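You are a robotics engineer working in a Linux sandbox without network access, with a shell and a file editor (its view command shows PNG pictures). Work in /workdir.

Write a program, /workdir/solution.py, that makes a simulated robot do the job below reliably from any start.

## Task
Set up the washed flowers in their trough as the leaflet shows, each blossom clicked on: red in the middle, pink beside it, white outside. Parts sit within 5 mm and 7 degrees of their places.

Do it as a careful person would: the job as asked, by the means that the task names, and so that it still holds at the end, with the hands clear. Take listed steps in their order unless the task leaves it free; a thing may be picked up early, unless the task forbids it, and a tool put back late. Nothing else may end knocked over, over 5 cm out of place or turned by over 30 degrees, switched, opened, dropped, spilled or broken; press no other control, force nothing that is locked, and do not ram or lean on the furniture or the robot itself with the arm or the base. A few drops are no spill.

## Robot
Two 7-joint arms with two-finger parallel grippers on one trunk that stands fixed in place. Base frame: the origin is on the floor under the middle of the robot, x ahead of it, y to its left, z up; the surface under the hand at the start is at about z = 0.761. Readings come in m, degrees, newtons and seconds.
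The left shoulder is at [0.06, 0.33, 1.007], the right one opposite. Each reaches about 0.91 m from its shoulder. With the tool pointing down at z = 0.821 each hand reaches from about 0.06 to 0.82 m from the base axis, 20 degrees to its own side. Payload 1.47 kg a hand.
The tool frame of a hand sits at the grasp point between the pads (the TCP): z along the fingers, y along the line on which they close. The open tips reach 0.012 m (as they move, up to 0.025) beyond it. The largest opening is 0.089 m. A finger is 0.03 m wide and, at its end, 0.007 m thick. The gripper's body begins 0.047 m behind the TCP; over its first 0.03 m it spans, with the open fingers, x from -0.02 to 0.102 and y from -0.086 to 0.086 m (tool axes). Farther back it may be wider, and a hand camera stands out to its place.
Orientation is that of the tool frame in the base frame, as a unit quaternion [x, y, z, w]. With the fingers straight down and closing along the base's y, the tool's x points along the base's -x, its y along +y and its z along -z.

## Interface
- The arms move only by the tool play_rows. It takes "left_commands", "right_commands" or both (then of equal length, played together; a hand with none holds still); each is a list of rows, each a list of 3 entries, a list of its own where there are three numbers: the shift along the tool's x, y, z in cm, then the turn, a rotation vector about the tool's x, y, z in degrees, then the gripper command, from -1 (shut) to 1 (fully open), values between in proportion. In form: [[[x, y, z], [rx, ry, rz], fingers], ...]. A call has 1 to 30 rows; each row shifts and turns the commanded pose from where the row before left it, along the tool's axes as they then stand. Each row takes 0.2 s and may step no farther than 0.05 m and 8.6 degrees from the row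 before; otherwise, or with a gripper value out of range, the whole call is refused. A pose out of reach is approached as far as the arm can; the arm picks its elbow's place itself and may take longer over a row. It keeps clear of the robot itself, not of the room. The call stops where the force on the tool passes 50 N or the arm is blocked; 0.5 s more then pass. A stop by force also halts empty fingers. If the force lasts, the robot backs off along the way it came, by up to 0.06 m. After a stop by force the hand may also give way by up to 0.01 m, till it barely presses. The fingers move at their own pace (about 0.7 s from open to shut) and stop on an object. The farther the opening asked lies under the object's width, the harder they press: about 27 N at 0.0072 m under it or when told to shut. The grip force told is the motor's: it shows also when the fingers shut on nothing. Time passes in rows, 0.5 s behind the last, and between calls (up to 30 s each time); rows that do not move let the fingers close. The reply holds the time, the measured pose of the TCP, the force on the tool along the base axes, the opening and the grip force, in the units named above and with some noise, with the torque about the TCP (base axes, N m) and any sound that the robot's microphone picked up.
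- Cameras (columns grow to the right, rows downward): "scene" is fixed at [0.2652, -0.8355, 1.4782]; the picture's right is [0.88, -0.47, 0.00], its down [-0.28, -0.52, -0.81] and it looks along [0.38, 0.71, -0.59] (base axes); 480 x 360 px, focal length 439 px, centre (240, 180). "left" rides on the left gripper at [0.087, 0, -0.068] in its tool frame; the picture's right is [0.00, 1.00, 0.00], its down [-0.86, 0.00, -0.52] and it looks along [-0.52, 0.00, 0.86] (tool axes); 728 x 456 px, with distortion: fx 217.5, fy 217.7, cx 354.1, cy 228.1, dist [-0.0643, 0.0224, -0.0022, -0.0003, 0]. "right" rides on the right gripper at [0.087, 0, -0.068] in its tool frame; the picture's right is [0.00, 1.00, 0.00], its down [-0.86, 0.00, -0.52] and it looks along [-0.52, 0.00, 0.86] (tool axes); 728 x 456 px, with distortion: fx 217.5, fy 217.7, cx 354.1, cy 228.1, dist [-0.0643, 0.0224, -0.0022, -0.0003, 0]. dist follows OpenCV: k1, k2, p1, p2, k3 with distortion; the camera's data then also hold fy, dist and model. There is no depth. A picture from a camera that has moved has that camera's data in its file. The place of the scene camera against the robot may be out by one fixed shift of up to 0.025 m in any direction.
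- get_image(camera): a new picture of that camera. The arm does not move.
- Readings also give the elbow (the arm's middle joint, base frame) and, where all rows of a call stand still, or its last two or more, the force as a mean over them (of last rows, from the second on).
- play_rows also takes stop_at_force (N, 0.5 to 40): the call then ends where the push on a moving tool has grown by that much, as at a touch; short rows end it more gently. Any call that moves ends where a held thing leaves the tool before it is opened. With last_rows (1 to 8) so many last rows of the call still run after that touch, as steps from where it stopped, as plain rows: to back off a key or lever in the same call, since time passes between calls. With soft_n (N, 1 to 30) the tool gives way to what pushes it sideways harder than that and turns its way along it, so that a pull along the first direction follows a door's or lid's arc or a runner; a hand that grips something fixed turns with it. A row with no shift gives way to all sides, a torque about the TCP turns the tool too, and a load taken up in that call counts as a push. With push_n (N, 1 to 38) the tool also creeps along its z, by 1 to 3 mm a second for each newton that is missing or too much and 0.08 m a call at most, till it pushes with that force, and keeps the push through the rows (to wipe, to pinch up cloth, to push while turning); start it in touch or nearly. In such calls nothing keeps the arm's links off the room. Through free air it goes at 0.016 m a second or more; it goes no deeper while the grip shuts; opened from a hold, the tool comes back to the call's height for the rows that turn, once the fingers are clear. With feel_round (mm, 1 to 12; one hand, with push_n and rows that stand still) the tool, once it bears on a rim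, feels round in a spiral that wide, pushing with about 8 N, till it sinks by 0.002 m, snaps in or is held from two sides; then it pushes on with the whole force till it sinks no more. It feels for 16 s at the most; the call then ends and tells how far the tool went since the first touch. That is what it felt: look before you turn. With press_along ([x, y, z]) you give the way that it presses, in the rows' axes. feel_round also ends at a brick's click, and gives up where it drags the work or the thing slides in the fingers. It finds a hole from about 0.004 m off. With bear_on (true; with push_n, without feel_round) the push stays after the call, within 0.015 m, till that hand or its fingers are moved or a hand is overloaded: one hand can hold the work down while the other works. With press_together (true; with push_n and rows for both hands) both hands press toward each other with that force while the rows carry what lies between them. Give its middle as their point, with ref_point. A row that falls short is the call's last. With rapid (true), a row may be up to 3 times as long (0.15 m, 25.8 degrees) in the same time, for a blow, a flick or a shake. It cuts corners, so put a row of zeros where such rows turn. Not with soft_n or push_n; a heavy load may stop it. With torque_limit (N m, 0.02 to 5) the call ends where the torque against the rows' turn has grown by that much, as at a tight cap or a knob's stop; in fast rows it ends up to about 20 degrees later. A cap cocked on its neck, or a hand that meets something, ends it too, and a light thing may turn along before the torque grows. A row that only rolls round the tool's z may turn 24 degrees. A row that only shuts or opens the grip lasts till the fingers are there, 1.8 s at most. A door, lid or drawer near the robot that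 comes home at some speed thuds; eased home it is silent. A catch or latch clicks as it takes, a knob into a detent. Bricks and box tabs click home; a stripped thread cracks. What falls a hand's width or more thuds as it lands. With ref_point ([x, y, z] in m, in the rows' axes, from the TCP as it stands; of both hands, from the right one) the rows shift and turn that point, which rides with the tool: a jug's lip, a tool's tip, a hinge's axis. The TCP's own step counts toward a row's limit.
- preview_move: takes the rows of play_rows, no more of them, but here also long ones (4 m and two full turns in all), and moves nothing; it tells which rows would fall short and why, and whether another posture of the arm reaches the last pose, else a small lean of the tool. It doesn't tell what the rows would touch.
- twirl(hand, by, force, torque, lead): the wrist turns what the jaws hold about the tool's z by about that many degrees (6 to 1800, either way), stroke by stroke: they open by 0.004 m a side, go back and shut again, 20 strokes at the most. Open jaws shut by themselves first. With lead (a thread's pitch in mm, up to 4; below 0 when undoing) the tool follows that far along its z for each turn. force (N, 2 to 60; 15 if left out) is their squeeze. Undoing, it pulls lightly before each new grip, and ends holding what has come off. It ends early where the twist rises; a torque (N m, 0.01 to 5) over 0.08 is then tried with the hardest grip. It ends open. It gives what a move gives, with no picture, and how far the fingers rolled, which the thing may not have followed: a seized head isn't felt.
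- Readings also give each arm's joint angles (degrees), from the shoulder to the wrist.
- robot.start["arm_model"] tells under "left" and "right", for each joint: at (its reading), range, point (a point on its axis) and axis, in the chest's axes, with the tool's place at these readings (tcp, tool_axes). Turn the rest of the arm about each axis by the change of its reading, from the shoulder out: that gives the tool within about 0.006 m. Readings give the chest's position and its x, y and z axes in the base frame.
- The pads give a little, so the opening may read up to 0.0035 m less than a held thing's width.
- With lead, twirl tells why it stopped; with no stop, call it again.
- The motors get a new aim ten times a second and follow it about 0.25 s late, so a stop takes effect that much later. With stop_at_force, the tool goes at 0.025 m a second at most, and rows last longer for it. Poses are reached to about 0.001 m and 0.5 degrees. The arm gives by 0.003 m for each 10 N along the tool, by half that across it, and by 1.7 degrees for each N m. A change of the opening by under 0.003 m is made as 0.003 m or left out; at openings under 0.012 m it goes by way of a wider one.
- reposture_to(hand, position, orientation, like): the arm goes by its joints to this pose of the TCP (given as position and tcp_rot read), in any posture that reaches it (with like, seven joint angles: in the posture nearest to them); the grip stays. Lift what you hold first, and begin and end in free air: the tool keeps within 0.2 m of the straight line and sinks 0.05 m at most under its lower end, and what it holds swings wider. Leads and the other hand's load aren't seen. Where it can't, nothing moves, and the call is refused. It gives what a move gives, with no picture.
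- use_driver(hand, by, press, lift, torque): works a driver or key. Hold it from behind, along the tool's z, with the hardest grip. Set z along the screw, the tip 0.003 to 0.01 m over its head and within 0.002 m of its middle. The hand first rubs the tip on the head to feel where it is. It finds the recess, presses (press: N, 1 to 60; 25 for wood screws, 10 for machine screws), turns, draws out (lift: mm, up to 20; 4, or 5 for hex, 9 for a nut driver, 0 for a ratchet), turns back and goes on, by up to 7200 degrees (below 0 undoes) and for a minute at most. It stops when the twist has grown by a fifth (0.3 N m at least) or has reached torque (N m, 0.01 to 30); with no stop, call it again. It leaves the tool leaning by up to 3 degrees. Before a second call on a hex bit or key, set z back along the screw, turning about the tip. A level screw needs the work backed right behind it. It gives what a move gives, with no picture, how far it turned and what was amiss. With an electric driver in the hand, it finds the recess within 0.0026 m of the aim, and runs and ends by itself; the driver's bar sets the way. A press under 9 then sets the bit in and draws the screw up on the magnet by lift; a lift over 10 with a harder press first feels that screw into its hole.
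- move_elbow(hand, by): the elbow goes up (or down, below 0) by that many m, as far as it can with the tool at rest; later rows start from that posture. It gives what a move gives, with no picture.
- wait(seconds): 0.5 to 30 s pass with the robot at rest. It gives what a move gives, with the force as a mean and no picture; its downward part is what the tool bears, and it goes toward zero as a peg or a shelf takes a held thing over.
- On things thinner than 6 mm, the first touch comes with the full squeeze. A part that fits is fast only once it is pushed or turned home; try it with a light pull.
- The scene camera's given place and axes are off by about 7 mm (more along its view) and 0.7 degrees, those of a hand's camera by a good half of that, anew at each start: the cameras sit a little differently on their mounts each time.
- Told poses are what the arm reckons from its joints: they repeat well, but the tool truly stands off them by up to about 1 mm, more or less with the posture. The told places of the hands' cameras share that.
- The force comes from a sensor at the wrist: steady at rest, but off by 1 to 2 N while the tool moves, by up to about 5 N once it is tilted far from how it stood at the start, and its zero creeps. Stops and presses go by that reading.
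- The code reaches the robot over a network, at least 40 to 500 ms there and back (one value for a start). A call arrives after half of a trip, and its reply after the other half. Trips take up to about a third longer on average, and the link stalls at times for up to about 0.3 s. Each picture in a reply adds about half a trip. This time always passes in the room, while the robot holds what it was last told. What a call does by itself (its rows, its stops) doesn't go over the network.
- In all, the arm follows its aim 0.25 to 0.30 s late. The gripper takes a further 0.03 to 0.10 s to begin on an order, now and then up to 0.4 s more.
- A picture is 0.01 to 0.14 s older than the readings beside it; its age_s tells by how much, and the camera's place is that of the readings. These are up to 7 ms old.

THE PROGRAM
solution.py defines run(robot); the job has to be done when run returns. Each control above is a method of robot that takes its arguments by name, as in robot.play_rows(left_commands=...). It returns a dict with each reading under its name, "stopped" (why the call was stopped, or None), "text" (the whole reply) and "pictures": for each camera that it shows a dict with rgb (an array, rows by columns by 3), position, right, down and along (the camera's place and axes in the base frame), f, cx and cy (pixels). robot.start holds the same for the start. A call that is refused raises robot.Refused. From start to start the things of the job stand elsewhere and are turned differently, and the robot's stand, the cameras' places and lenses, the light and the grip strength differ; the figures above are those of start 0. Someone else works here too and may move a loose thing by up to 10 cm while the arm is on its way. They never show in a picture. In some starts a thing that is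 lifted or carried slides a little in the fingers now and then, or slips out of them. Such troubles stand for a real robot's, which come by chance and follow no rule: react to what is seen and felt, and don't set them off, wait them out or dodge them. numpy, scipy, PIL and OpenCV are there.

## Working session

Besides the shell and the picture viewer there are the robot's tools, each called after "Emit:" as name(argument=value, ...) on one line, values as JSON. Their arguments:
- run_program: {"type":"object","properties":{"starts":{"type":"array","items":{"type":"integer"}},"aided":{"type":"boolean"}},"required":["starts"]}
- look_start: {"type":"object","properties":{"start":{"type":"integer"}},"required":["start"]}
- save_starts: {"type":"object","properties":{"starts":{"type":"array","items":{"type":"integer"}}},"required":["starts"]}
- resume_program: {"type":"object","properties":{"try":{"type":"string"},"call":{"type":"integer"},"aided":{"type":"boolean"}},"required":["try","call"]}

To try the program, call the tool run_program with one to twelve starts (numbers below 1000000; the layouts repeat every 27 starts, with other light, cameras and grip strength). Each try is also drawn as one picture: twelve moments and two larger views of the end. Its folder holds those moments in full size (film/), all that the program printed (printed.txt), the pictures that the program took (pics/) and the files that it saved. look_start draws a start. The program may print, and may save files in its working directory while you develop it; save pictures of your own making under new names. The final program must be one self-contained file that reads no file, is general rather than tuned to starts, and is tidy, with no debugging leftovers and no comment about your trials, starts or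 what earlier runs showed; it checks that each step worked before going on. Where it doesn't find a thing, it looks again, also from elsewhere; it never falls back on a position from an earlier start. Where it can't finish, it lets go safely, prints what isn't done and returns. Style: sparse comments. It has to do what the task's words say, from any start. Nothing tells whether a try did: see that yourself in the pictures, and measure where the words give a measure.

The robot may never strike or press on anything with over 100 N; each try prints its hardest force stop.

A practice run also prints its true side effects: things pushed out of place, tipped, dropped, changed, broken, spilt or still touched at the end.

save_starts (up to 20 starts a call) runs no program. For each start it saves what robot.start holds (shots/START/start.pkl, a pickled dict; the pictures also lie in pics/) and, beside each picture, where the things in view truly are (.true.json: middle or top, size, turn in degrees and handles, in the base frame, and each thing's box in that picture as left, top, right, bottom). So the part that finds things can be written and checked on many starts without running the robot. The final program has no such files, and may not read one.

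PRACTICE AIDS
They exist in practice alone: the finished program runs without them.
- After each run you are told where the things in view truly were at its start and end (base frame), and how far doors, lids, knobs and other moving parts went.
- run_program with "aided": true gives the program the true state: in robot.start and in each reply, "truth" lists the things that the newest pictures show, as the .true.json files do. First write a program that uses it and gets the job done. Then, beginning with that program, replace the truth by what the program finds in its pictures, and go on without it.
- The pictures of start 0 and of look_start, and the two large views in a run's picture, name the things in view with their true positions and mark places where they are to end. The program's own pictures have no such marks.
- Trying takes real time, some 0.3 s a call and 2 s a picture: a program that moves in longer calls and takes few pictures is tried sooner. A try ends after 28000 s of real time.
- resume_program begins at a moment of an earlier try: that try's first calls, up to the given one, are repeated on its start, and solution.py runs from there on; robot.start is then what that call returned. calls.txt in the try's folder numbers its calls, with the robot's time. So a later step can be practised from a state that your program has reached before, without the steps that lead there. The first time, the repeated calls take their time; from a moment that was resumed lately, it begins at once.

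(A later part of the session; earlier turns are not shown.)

```bash
cd /workdir && ls && cat src/10_geometry.py src/20_arm.py
```

```text
ba.pkl
cal.pkl
dev_log.py
exp1.py
mont.py
off.py
ortho0.py
pics
runs
shots
solution.py
src
start0
t_ba.py
t_det.py
t_f.py
tr.py
up.py
v
"""Builds the flower arrangement: holder into the trough, five stems, then five blossoms."""
from functools import cached_property
from itertools import combinations, product

import cv2
import numpy as np
from scipy import ndimage
from scipy.optimize import least_squares
from scipy.spatial.transform import Rotation

MM = 0.001
X, Y, Z = np.eye(3)
DOWN = np.diag([-1.0, 1.0, -1.0])
norm = np.linalg.norm


class Setback(Exception):
    """A step did not work out; it may be tried again."""


# ---------------------------------------------------------------- geometry

def unit(v):
    v = np.asarray(v, float)
    return v / np.maximum(norm(v, axis=-1, keepdims=True), 1e-12)


def across(v, axis):
    return v - np.sum(v * axis, -1, keepdims=True) * axis


def angle(a, b):
    return np.degrees(np.arccos(np.clip(unit(a) @ unit(b), -1, 1)))


def turn(axis, degrees):
    return Rotation.from_rotvec(np.radians(degrees) * axis).as_matrix()


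def pose(rotation=np.eye(3), position=(0, 0, 0)):
    frame = np.eye(4)
    frame[:3, :3], frame[:3, 3] = rotation, position
    return frame


def flat_pose(x, y, z, yaw):
    return pose(turn(Z, yaw), (x, y, z))


def axis_pose(position, axis, towards=X):
    """A frame with its z along the axis and its x as near to `towards` as can be."""
    z = unit(axis)
    x = across(towards, z)
    x = unit(x if norm(x) > 0.05 else across(np.roll(towards, 1), z))
    return pose(np.column_stack([x, np.cross(z, x), z]), position)


def inverse(frame):
    return pose(frame[:3, :3].T, -frame[:3, :3].T @ frame[:3, 3])


def apply(frame, points):
    return np.asarray(points, float) @ frame[:3, :3].T + frame[:3, 3]


def shifted(frame, by):
    return pose(frame[:3, :3], frame[:3, 3] + by)


def nudged(frame, step):
    """Moves a frame along its own axes by three millimetres and three degrees."""
    step = np.asarray(step, float)
    return frame @ pose(Rotation.from_rotvec(step[3:], degrees=True).as_matrix(), step[:3] * MM)


def step_between(a, b):
    change = inverse(a) @ b
    return change[:3, 3], Rotation.from_matrix(change[:3, :3]).as_rotvec(degrees=True)


def balls_along(a, b, radius, count):
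    return np.column_stack([np.linspace(a, b, count), np.full(count, radius)])


def moved_balls(frame, balls):
    return np.column_stack([apply(frame, balls[:, :3]), balls[:, 3]])


class Obstacles:
    """Boxes (frame, half sizes) and balls (x, y, z, radius)."""

    def __init__(self, boxes=(), balls=()):
        self.boxes = list(boxes)
        self.balls = np.vstack([np.zeros((0, 4)), *balls])

    def plus(self, *balls):
        return Obstacles(self.boxes, [self.balls, *balls])

    def gaps(self, balls):
        flat = balls.reshape(-1, 4)
        centres, gap = flat[:, :3], np.ones(len(flat))
        for frame, half in self.boxes:
            outside = np.abs(apply(inverse(frame), centres)) - half
            gap = np.minimum(gap, norm(np.maximum(outside, 0), axis=1) + np.minimum(outside.max(1), 0))
        if len(self.balls):
            own = self.balls[:, :3]
            squares = (centres ** 2).sum(1)[:, None] + (own ** 2).sum(1) - 2 * centres @ own.T
            gap = np.minimum(gap, (np.sqrt(np.maximum(squares, 0)) - self.balls[:, 3]).min(1))
        return (gap - flat[:, 3]).reshape(balls.shape[:-1])

    def gap(self, balls):
        return self.gaps(balls).min(-1)
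# ---------------------------------------------------------------- arms

FULL_OPENING = 0.0888
LENS = np.array([0.087, 0.0, -0.068])


def tip_reach(opening):
    """How far the finger tips stand beyond the TCP; the fingers swing on 55 mm links."""
    return np.sqrt(0.055 ** 2 - (opening / 2 - 0.009) ** 2) - 0.030


def finger_balls(opening):
    half, tip, balls = opening / 2 / MM, tip_reach(opening) / MM, []
    for side in (-1, 1):
        balls += [(x, side * (half + 3.5), tip - back, 3.5) for x in np.linspace(-13, 13, 6) for back in (3, 8)]
        balls += [(x, side * (half + 6.5), tip - back, 6.5) for x in (-10, 0, 10) for back in (15, 25, 36)]
        balls += [(0, side * (half + out), tip - back, 11) for out, back in ((11, 52), (23, 66), (34, 76))]
    return np.array(balls) * MM


BODY_BALLS = MM * np.array(
    [(x, y, -55, 9) for x in (-14, 14) for y in (-42, -21, 0, 21, 42)]
    + [(0, y, -75, 27) for y in (-25, 0, 25)] + [(0, y, -110, 34) for y in (-16, 16)]
    + [(0, 0, z, 46) for z in (-150, -200, -250)] + [(-40, 0, z, 22) for z in (-88, -106)]
    + [(94, y, -79, 19) for y in (-8, 8)] + [(50, 0, -108, 10), (68, 0, -96, 10)], float)


def hand_balls(opening):
    return np.vstack([finger_balls(opening), BODY_BALLS])


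class Kinematics:
    def __init__(self, start, side):
        model = start["arm_model"][side]
        chest = pose(np.array(start["chest axes"]).T, start["chest position"])
        self.zero, self.range = np.array(model["at"]), np.array(model["range"])
        self.points = apply(chest, model["point"])
        self.axes = unit(np.array(model["axis"]) @ chest[:3, :3].T)
        self.tool = chest @ pose(np.array(model["tool_axes"]).T, model["tcp"])

    def forward(self, joints):
        """Tool frames, joint points and joint axes for rows of joint angles."""
        change = np.radians(np.atleast_2d(joints) - self.zero)
        frames = np.tile(np.eye(4), (len(change), 1, 1))
        points, axes = [], []
        for by, point, axis in zip(change.T, self.points, self.axes):
            points.append(frames[:, :3, :3] @ point + frames[:, :3, 3])
            axes.append(frames[:, :3, :3] @ axis)
            cross, by = np.cross(np.eye(3), axis), by[:, None, None]
            link = np.tile(np.eye(4), (len(change), 1, 1))
            link[:, :3, :3] += np.sin(by) * cross + (1 - np.cos(by)) * (cross @ cross)
            link[:, :3, 3] = point - link[:, :3, :3] @ point
            frames = frames @ link
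        return frames @ self.tool, np.stack(points, 1), np.stack(axes, 1)

    def solve(self, targets, seeds, rounds=30):
        """Joint angles for the targets, and each posture's strain (infinite where it fails)."""
        targets, joints = np.array(targets), np.array(seeds, float)
        for _ in range(rounds):
            frames, points, axes = self.forward(joints)
            twist = Rotation.from_matrix(targets[:, :3, :3] @ frames[:, :3, :3].transpose(0, 2, 1)).as_rotvec()
            error = np.hstack([4 * (targets[:, :3, 3] - frames[:, :3, 3]), twist])
            effect = np.concatenate([4 * np.cross(axes, frames[:, None, :3, 3] - points), axes], 2)
            square = effect.transpose(0, 2, 1) @ effect
            step = np.degrees(effect @ np.linalg.solve(square + 2e-3 * np.eye(6), error[..., None]))[..., 0]
            joints += step / np.maximum(1, np.abs(step).max(1, keepdims=True) / 25)
        middle = self.range.mean(1)
        joints = (joints - middle + 180) % 360 - 180 + middle
        room = np.minimum(joints - self.range[:, 0], self.range[:, 1] - joints).min(1)
        agility = np.sqrt(np.maximum(np.linalg.eigvalsh(square)[:, 0], 0))
        elbow = points[:, 3, 2] - points[:, 0, 2]
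        strain = (np.maximum(0, 25 - room) / 15 + np.maximum(0, 0.25 - agility) * 10
                  + np.maximum(0, 0.2 - elbow) * 6)
        return joints, np.where((norm(error, axis=1) < 2e-3) & (room > 5) & (agility > 0.06), strain, np.inf)

    def postures(self, targets):
        """Solves each target from several elbow and wrist postures; one row for each target."""
        targets = np.array(targets)
        way = targets[:, :3, 3] - 0.25 * targets[:, :3, 2] - self.points[0]
        heading = np.degrees(np.arctan2(way[:, 1], way[:, 0])) * np.sign(self.axes[0, 2])
        arms = [(0, 10, 0), (-50, 35, 50), (50, 30, -50), (60, -30, -60)]
        wrists = [(0, 60, 0), (0, 60, 170), (90, 50, 90), (-90, 50, -90)]
        seeds = np.tile(np.array([(*a, 105, *w) for a in arms for w in wrists], float), (len(targets), 1, 1))
        seeds[..., 0] += heading[:, None]
        joints, strain = self.solve(np.repeat(targets, seeds.shape[1], 0), seeds.reshape(-1, 7))
        strain = strain + np.abs(joints[:, 2]) / 150 + (joints[:, 5] < 0) * 0.5
        return joints.reshape(seeds.shape), strain.reshape(seeds.shape[:2])

    def balls(self, joints, carried):
        """The arm and what its tool frame carries, for rows of joint angles."""
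        frames, points, _ = self.forward(joints)
        hand = carried[:, :3] @ frames[:, :3, :3].transpose(0, 2, 1) + frames[:, None, :3, 3]
        links = np.concatenate([np.linspace(points[:, 1], points[:, 3], 4, axis=1),
                                np.linspace(points[:, 3], points[:, 5], 6, axis=1)[:, 1:]], 1)
        radii = np.concatenate([carried[:, 3], np.full(links.shape[1], 0.07)])
        centres = np.concatenate([hand, links], 1)
        return np.concatenate([centres, np.broadcast_to(radii[:, None], (*centres.shape[:2], 1))], 2)


class Arm:
    def __init__(self, robot, side, readings):
        self.robot, self.side, self.readings = robot, side, readings
        self.kinematics = Kinematics(robot.start, side)
        self.aim = self.frame
        self.opening = self.width
        self.lens_fix = np.eye(4)
        self.mounts = []
        self.tint = np.ones(3, np.float32)
        self.load = np.zeros((0, 4))
        self.other = None

    def reading(self, name):
        return np.array(self.readings[f"{self.side}_{name}"], float)

    @property
    def frame(self):
        return pose(Rotation.from_quat(self.reading("tcp_rot")).as_matrix(), self.reading("position"))

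    @property
    def mount(self):
        """The camera's told place in the tool frame."""
        middle = np.median(self.mounts, 0)
        return pose(Rotation.from_matrix(middle[:3, :3]).as_matrix(), middle[:3, 3])

    @property
    def joints(self):
        return self.reading("joint angles")

    @property
    def width(self):
        return float(self.reading("width"))

    @property
    def force(self):
        return self.reading("contact_force")

    def balls(self, joints=None):
        carried = np.vstack([hand_balls(self.width), self.load])
        return self.kinematics.balls(self.joints if joints is None else joints, carried)

    def look(self):
        view = View(self.robot.get_image(camera=self.side)["pictures"][self.side], self)
        self.mounts.append(view.mount)
        return view

    def play(self, rows, **options):
        reply = self.robot.play_rows(**{f"{self.side}_commands": rows}, **options)
        self.readings.update(reply)
        if reply["stopped"] or "push_n" in options or "soft_n" in options:
            self.aim = self.frame
        return reply

    def row(self, shift=(0, 0, 0), twist=(0, 0, 0)):
        fingers = float(np.clip(2 * self.opening / FULL_OPENING - 1, -1, 1))
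        return [[100 * float(v) for v in shift], [float(v) for v in twist], fingers]

    def grip(self, opening):
        self.opening = opening
        return self.play([self.row()] * 2)

    def line(self, target, pace=0.02, **options):
        """Moves straight to the target, by `pace` metres a row."""
        shift, twist = step_between(self.aim, target)
        count = int(np.clip(np.ceil(max(norm(shift) / pace, norm(twist) / 5)), 1, 30))
        rows = [self.row(Rotation.from_rotvec(-twist * i / count, degrees=True).apply(shift / count), twist / count)
                for i in range(count)]
        before, self.aim = self.aim, target
        try:
            return self.play(rows, **options)
        except self.robot.Refused as refusal:
            self.aim = before
            raise Setback(f"a move was refused ({refusal})")

    def reachable(self, targets, world, margin=0.008):
        """The best clear posture for each target, and its cost."""
        joints, cost = self.kinematics.postures(targets)
        cost = cost + (np.abs(joints - self.joints) @ [1, 1, 1, 1, 1, 1, 0.4]) / 500
        valid = np.isfinite(cost)
        if valid.any():
            cost[valid] += np.where(world.gap(self.balls(joints[valid])) > margin, 0, np.inf)
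        best = cost.argmin(1)
        return joints[np.arange(len(best)), best], cost.min(1)

    def route(self, goal, world):
        """Joint-space waypoints to the goal that keep clear of the world and of the other arm."""
        start, other = self.joints, Obstacles(balls=self.other.balls() + [0, 0, 0, 0.01])

        def gaps(joints):
            balls = self.balls(joints)
            return np.minimum(world.gaps(balls), other.gaps(balls))

        wanted = np.minimum(0.018, gaps([start, goal]).min(0) - 0.002)

        def clear(a, b):
            path = np.linspace(a, b, int(np.abs(b - a).max() / 3) + 3)
            return (gaps(path[len(path) // 8::4]) > wanted).all() and (gaps(path) > wanted).all()

        if clear(start, goal):
            return [goal]
        random = np.random.default_rng(0)
        for shares, spread in product(([0.5], [0.0, 1.0], [0.0, 0.5, 1.0]), (0.08, 0.16)):
            seeds = np.tile([start + share * (goal - start) for share in shares], (16, 1))
            targets = self.kinematics.forward(seeds)[0]
            detours = spread * random.uniform((-1.2, -0.8, 0), (0.3, 0.8, 1.4), (len(seeds), 3))
            targets[:, :3, 3] += detours
            vias = self.kinematics.solve(targets, seeds, 12)[0]
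            vias = np.clip(vias, *(self.kinematics.range + [6, -6]).T).reshape(16, -1, 7)
            for index in np.argsort(norm(detours.reshape(16, -1), axis=1)):
                path = [start, *vias[index], goal]
                if all(clear(a, b) for a, b in zip(path, path[1:])):
                    return path[1:]
        return None

    def swing(self, joints, target=None):
        """Goes by the joints, in pieces over which the tool's way is nearly straight."""
        frames = self.kinematics.forward(np.linspace(self.joints, joints, 9))[0]
        bulge = frames[:, :3, 3] - np.linspace(frames[0, :3, 3], frames[-1, :3, 3], 9)
        if norm(bulge, axis=1).max() > 0.1 or bulge[:, 2].min() < -0.03:
            self.swing((self.joints + joints) / 2)
            return self.swing(joints, target)
        target = frames[-1] if target is None else target
        try:
            reply = self.robot.reposture_to(hand=self.side, position=target[:3, 3].tolist(), like=joints.tolist(),
                                            orientation=Rotation.from_matrix(target[:3, :3]).as_quat().tolist())
        except self.robot.Refused as refusal:
            raise Setback(f"a move was refused ({refusal})")
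        self.readings.update(reply)
        self.aim = self.frame if reply["stopped"] else target
        if reply["stopped"]:
            raise Setback(f"a move was stopped ({reply['stopped']})")

    def travel(self, targets, world, joints=None):
        """Goes to the handiest of the targets, earlier ones preferred."""
        if joints is None:
            beside = world.plus(self.other.balls()[0] + [0, 0, 0, 0.02])
            joints, cost = self.reachable(targets, beside)
        else:
            cost = np.zeros(len(targets))
        cost = cost + 0.15 * np.arange(len(targets))
        for index in np.argsort(cost)[:4]:
            path = self.route(joints[index], world) if np.isfinite(cost[index]) else None
            if path is not None:
                for via in path[:-1]:
                    self.swing(via)
                return self.swing(path[-1], targets[index])
        raise Setback(f"the {self.side} arm has no clear way")


def viewpoint(target, distance, heading, lean):
    """A tool frame that shows the target above the fingers; `lean` tips the tool forward."""
    rotation = turn(Z, heading) @ DOWN @ turn(Y, -lean)
    return pose(rotation, target - rotation @ (LENS + distance * unit([-0.26, 0, 0.97])))
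```

```bash
cd /workdir && cat src/30_view.py src/35_calib.py
```

```text
# ---------------------------------------------------------------- pictures

def sample(image, pixels, outside=0.0):
    pixels = np.asarray(pixels, np.float32)
    flat = pixels.reshape(-1, 2)
    padded = np.vstack([flat, np.zeros((-len(flat) % 512, 2), np.float32)]).reshape(-1, 512, 2)
    values = cv2.remap(image, padded, None, cv2.INTER_LINEAR, borderValue=(outside,) * 3)
    return values.reshape(-1, *image.shape[2:])[:len(flat)].reshape(*pixels.shape[:-1], *image.shape[2:])


def blurred(image, sigma):
    return cv2.GaussianBlur(np.asarray(image, np.float32), (0, 0), sigma)


def ramp(values, low, high):
    return np.clip((values - low) / (high - low), 0, 1)


class View:
    """One picture of a hand camera."""

    def __init__(self, picture, arm):
        self.arm, self.opening = arm, arm.width
        self.rgb = picture["rgb"].astype(np.float32)
        axes = np.column_stack([picture["right"], picture["down"], picture["along"]])
        self.told = pose(Rotation.from_matrix(axes).as_matrix(), picture["position"])
        self.mount = inverse(arm.frame) @ self.told
        self.hiders = np.zeros((0, 4))
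        self.focal = np.array([picture["f"], picture.get("fy", picture["f"])])
        self.centre = np.array([picture["cx"], picture["cy"]]) - 0.5
        self.distortion = np.array(picture.get("dist", np.zeros(5)), float)

    @property
    def frame(self):
        return self.told @ self.arm.lens_fix

    @property
    def tool(self):
        return self.told @ inverse(self.arm.mount)

    @property
    def position(self):
        return self.frame[:3, 3]

    def project(self, points):
        local = apply(inverse(self.frame), points)
        x, y = np.moveaxis(np.clip(local[..., :2] / np.maximum(local[..., 2:], 1e-6), -3, 3), -1, 0)
        k1, k2, p1, p2, k3 = self.distortion
        r = x * x + y * y
        gain = 1 + r * (k1 + r * (k2 + r * k3))
        bent = np.stack([x * gain + 2 * p1 * x * y + p2 * (r + 2 * x * x),
                         y * gain + 2 * p2 * x * y + p1 * (r + 2 * y * y)], -1)
        return np.where(r[..., None] < 4.5, bent * self.focal + self.centre, -1e3)

    def bearings(self, pixels):
        flat = (np.asarray(pixels, float).reshape(-1, 1, 2) - self.centre) / self.focal
        flat = cv2.undistortPoints(flat, np.eye(3), self.distortion)[:, 0]
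        return unit(np.column_stack([flat, np.ones(len(flat))]))

    def rays(self, pixels):
        return self.bearings(pixels) @ self.frame[:3, :3].T

    def at(self, channel, points, outside=0.0):
        return sample(getattr(self, channel), self.project(points), outside)

    def shows(self, points):
        return (self.at("clear", points) > 0.99) & ~blocked(self.position, points, self.hiders)

    def forget_colours(self):
        for name, member in vars(View).items():
            if isinstance(member, cached_property):
                vars(self).pop(name, None)

    @cached_property
    def clear(self):
        """One where the picture is not taken up by the camera's own hand."""
        mask = np.ones(self.rgb.shape[:2], np.float32)
        balls = moved_balls(self.tool, finger_balls(self.opening))
        for ball, pixel in zip(balls, self.project(balls[:, :3])):
            size = self.focal[0] * (ball[3] + MM) / apply(inverse(self.frame), ball[:3])[2]
            cv2.circle(mask, (round(pixel[0]), round(pixel[1])), round(size), 0, -1)
        mask[max(0, round(self.project(apply(self.tool, (0.023, 0, -0.045)))[1])):] = 0
        return mask

    @cached_property
    def light(self):
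        return np.log(blurred(self.rgb.mean(2), 0.6) + 25)

    @cached_property
    def dark(self):
        return -self.light

    @cached_property
    def logs(self):
        return np.log(blurred(self.rgb, 0.6) / self.arm.tint + 8)

    @cached_property
    def green(self):
        return self.logs @ np.float32([-0.5, 1, -0.5])

    @cached_property
    def lime(self):
        """High on stems and blossom sockets, low on the bluer holder."""
        return np.minimum(self.logs @ np.float32([0, 1, -1]), 1.6 * self.green)

    @cached_property
    def stem_like(self):
        return ramp(self.lime, 0.28, 0.5) * ramp(self.warm, -0.15, 0.05)

    @cached_property
    def stem_edge(self):
        return np.clip(self.lime, 0.05, 0.8)

    @cached_property
    def holder_like(self):
        return ramp(blurred(self.green, 1), 0.05, 0.14) * ramp(-blurred(self.warm, 1), -0.35, -0.2)

    @cached_property
    def warm(self):
        return self.logs @ np.float32([1, 0, -1])


def edge(a, b, outward, count):
    """Points of a straight edge, each with its tangent and its outward direction."""
    points = np.linspace(a, b, count)
    return np.stack(np.broadcast_arrays(points, unit(points[-1] - points[0]), unit(outward)), 1)


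def moved_edges(frame, edges):
    return edges @ frame[:3, :3].T + np.outer([1, 0, 0], frame[:3, 3])


def find_edges(view, channel, edges, reach, least):
    """Looks across each edge for the place where the channel falls off outward."""
    pixels = view.project(edges[:, 0])
    tangent = unit(view.project(edges[:, 0] + MM * edges[:, 1]) - pixels)
    normal = tangent[:, ::-1] * [1, -1]
    normal *= np.sign(((view.project(edges[:, 0] + MM * edges[:, 2]) - pixels) * normal).sum(1))[:, None]
    steps = np.arange(-reach - 1, reach + 1.01, 0.5)
    profile = sample(getattr(view, channel), pixels[:, None] + steps[:, None] * normal[:, None], np.nan)
    fall = np.nan_to_num(profile[:, :-4] - profile[:, 4:])
    steps = steps[2:-2]
    peaks = (fall[:, 1:-1] >= fall[:, :-2]) & (fall[:, 1:-1] >= fall[:, 2:])
    best = 1 + (peaks * fall[:, 1:-1] * (1 - 0.5 * (steps[1:-1] / reach) ** 2)).argmax(1)
    before, peak, after = (fall[np.arange(len(best)), best + i] for i in (-1, 0, 1))
    fine = np.clip((after - before) / np.maximum(2 * (2 * peak - before - after), 1e-9), -1, 1)
    found = (peak > least) & (peak >= before) & (peak >= after)
    return pixels + (steps[best] + fine / 2)[:, None] * normal, normal, found * np.minimum(1, peak / (3 * least))


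def fit_edges(outline, spread, views, channel, reaches, least=0.04):
    """Fits the parameters of `outline(parameters, view)`, which start at zero give or take `spread`.

    Returns them and, for each view, which edge points the picture bears out."""
    parameters = np.zeros(len(spread))
    views = [view for view in views if len(outline(parameters, view))]
    if not views:
        return parameters, [np.zeros(1, bool)]
    for reach in reaches:
        found = [find_edges(view, channel, outline(parameters, view), reach, least) for view in views]

        def misses(p):
            return [((view.project(outline(p, view)[:, 0]) - pixels) * normal).sum(1)
                    for view, (pixels, normal, _) in zip(views, found)]

        miss = np.concatenate(misses(parameters))
        slope = np.column_stack([(np.concatenate(misses(parameters + d)) - miss) / 0.01
                                 for d in 0.01 * np.eye(len(spread))])
        trust = np.concatenate([weight for _, _, weight in found]) * (np.abs(slope).max(1) < 100)
        prior, step = np.diag(1 / np.square(spread)), np.zeros(len(spread))
        for scale in (1, 0.5, 0.25, 0.2, 0.2):
            weight = trust / (1 + ((miss + slope @ step) / max(0.5, scale * reach)) ** 2) ** 2
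            weighted = slope.T * weight
            step = -np.linalg.solve(weighted @ slope + prior, weighted @ miss + prior @ parameters)
        parameters = parameters + step
    return parameters, [(np.abs(m) < 1) & (f[2] > 0) for m, f in zip(misses(parameters), found)]
# ---------------------------------------------------------------- camera calibration

def finger_outline(opening):
    tip, half, edges = tip_reach(opening) / MM, opening / 2 / MM, []
    for side in (-1, 1):
        pad, back = side * (half + 0.3), side * (half + 6.65)
        edges += [edge((16, back, tip - 4), (16, back, tip - 13), side * Y, 6),
                  edge((14.7, pad + side * 2.4, tip - 1.35), (14.7, pad + side * 4.7, tip - 1.35), X + Z, 4),
                  edge((10, pad, tip - 1.1), (-10, pad, tip - 1.1), -side * Y, 10),
                  edge((-14.7, pad, tip - 6), (-14.7, pad, tip - 30), -side * Y, 10)]
    return np.vstack(edges) * [[MM], [1], [1]]


def matched_bearings(views):
    sift, features, pairs = cv2.SIFT_create(1200, contrastThreshold=0.012), [], []
    for view in views:
        points, marks = sift.detectAndCompute(view.rgb.mean(2).astype(np.uint8), view.clear.astype(np.uint8))
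        if len(points) > 10:
            features.append((view, view.bearings([np.subtract(p.pt, 0.25) for p in points]), marks))
    for (first, a, marks_a), (second, b, marks_b) in combinations(features, 2):
        matches = [(m.queryIdx, m.trainIdx) for m, rival in cv2.BFMatcher().knnMatch(marks_a, marks_b, k=2)
                   if m.distance < 0.8 * rival.distance]
        if len(matches) > 5 and norm(first.position - second.position) > 0.03:
            i, j = np.transpose(matches)
            pairs.append((first, a[i], second, b[j]))
    return pairs


def calibrate(arm, views):
    """Finds how the camera sits on its mount: its place from the fingers, its turn from the scene."""
    mount = arm.mount

    def outline(step, view):
        return moved_edges(view.frame @ inverse(mount @ nudged(np.eye(4), step)), finger_outline(view.opening))

    step, seen = fit_edges(outline, [8, 8, 10, 0.3, 0.3, 0.3], [v for v in views if v.opening > 0.015],
                           "dark", (24, 12, 6, 3, 2), 0.1)
    if np.concatenate(seen).mean() < 0.5:
        raise Setback(f"the {arm.side} camera does not show its fingers clearly")
    arm.lens_fix = nudged(np.eye(4), step)
    pivot = pose(position=apply(inverse(mount @ arm.lens_fix), (0.005, 0, 0.008)))
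    pairs = matched_bearings(views)

    def turned(twist):
        return arm.lens_fix @ nudged(pivot, [0, 0, 0, *twist]) @ inverse(pivot)

    def misses(twist):
        fix, out = turned(twist), []
        for first, a, second, b in pairs:
            one, two = first.told @ fix, second.told @ fix
            a, b, base = a @ one[:3, :3].T, b @ two[:3, :3].T, unit(two[:3, 3] - one[:3, 3])
            out.append(first.focal[0] * (np.cross(base, a) * b).sum(1)
                       / np.hypot(norm(np.cross(base, a), axis=1), norm(np.cross(base, b), axis=1)))
        return np.concatenate(out + [2 * twist])

    twist = np.zeros(3)
    for gate, scale in ((5, 1.5), (2, 0.5)):
        near = np.abs(misses(twist)) < gate
        twist = least_squares(lambda t: misses(t)[near], twist, loss="cauchy", f_scale=scale).x
    arm.lens_fix = turned(twist)


def balance(arm, views, bench):
    """Takes the grey board as the camera's neutral colour."""
    spots = apply(bench, [(x, y, 0) for x in np.linspace(-0.17, 0.05, 15) for y in np.linspace(-0.36, 0.36, 45)])
    colours = np.vstack([view.at("rgb", spots)[view.at("clear", spots) > 0.99] for view in views]) + 1
    arm.tint = np.median(colours / colours.mean(1, keepdims=True), 0).astype(np.float32)
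    for view in views:
        view.forget_colours()
```

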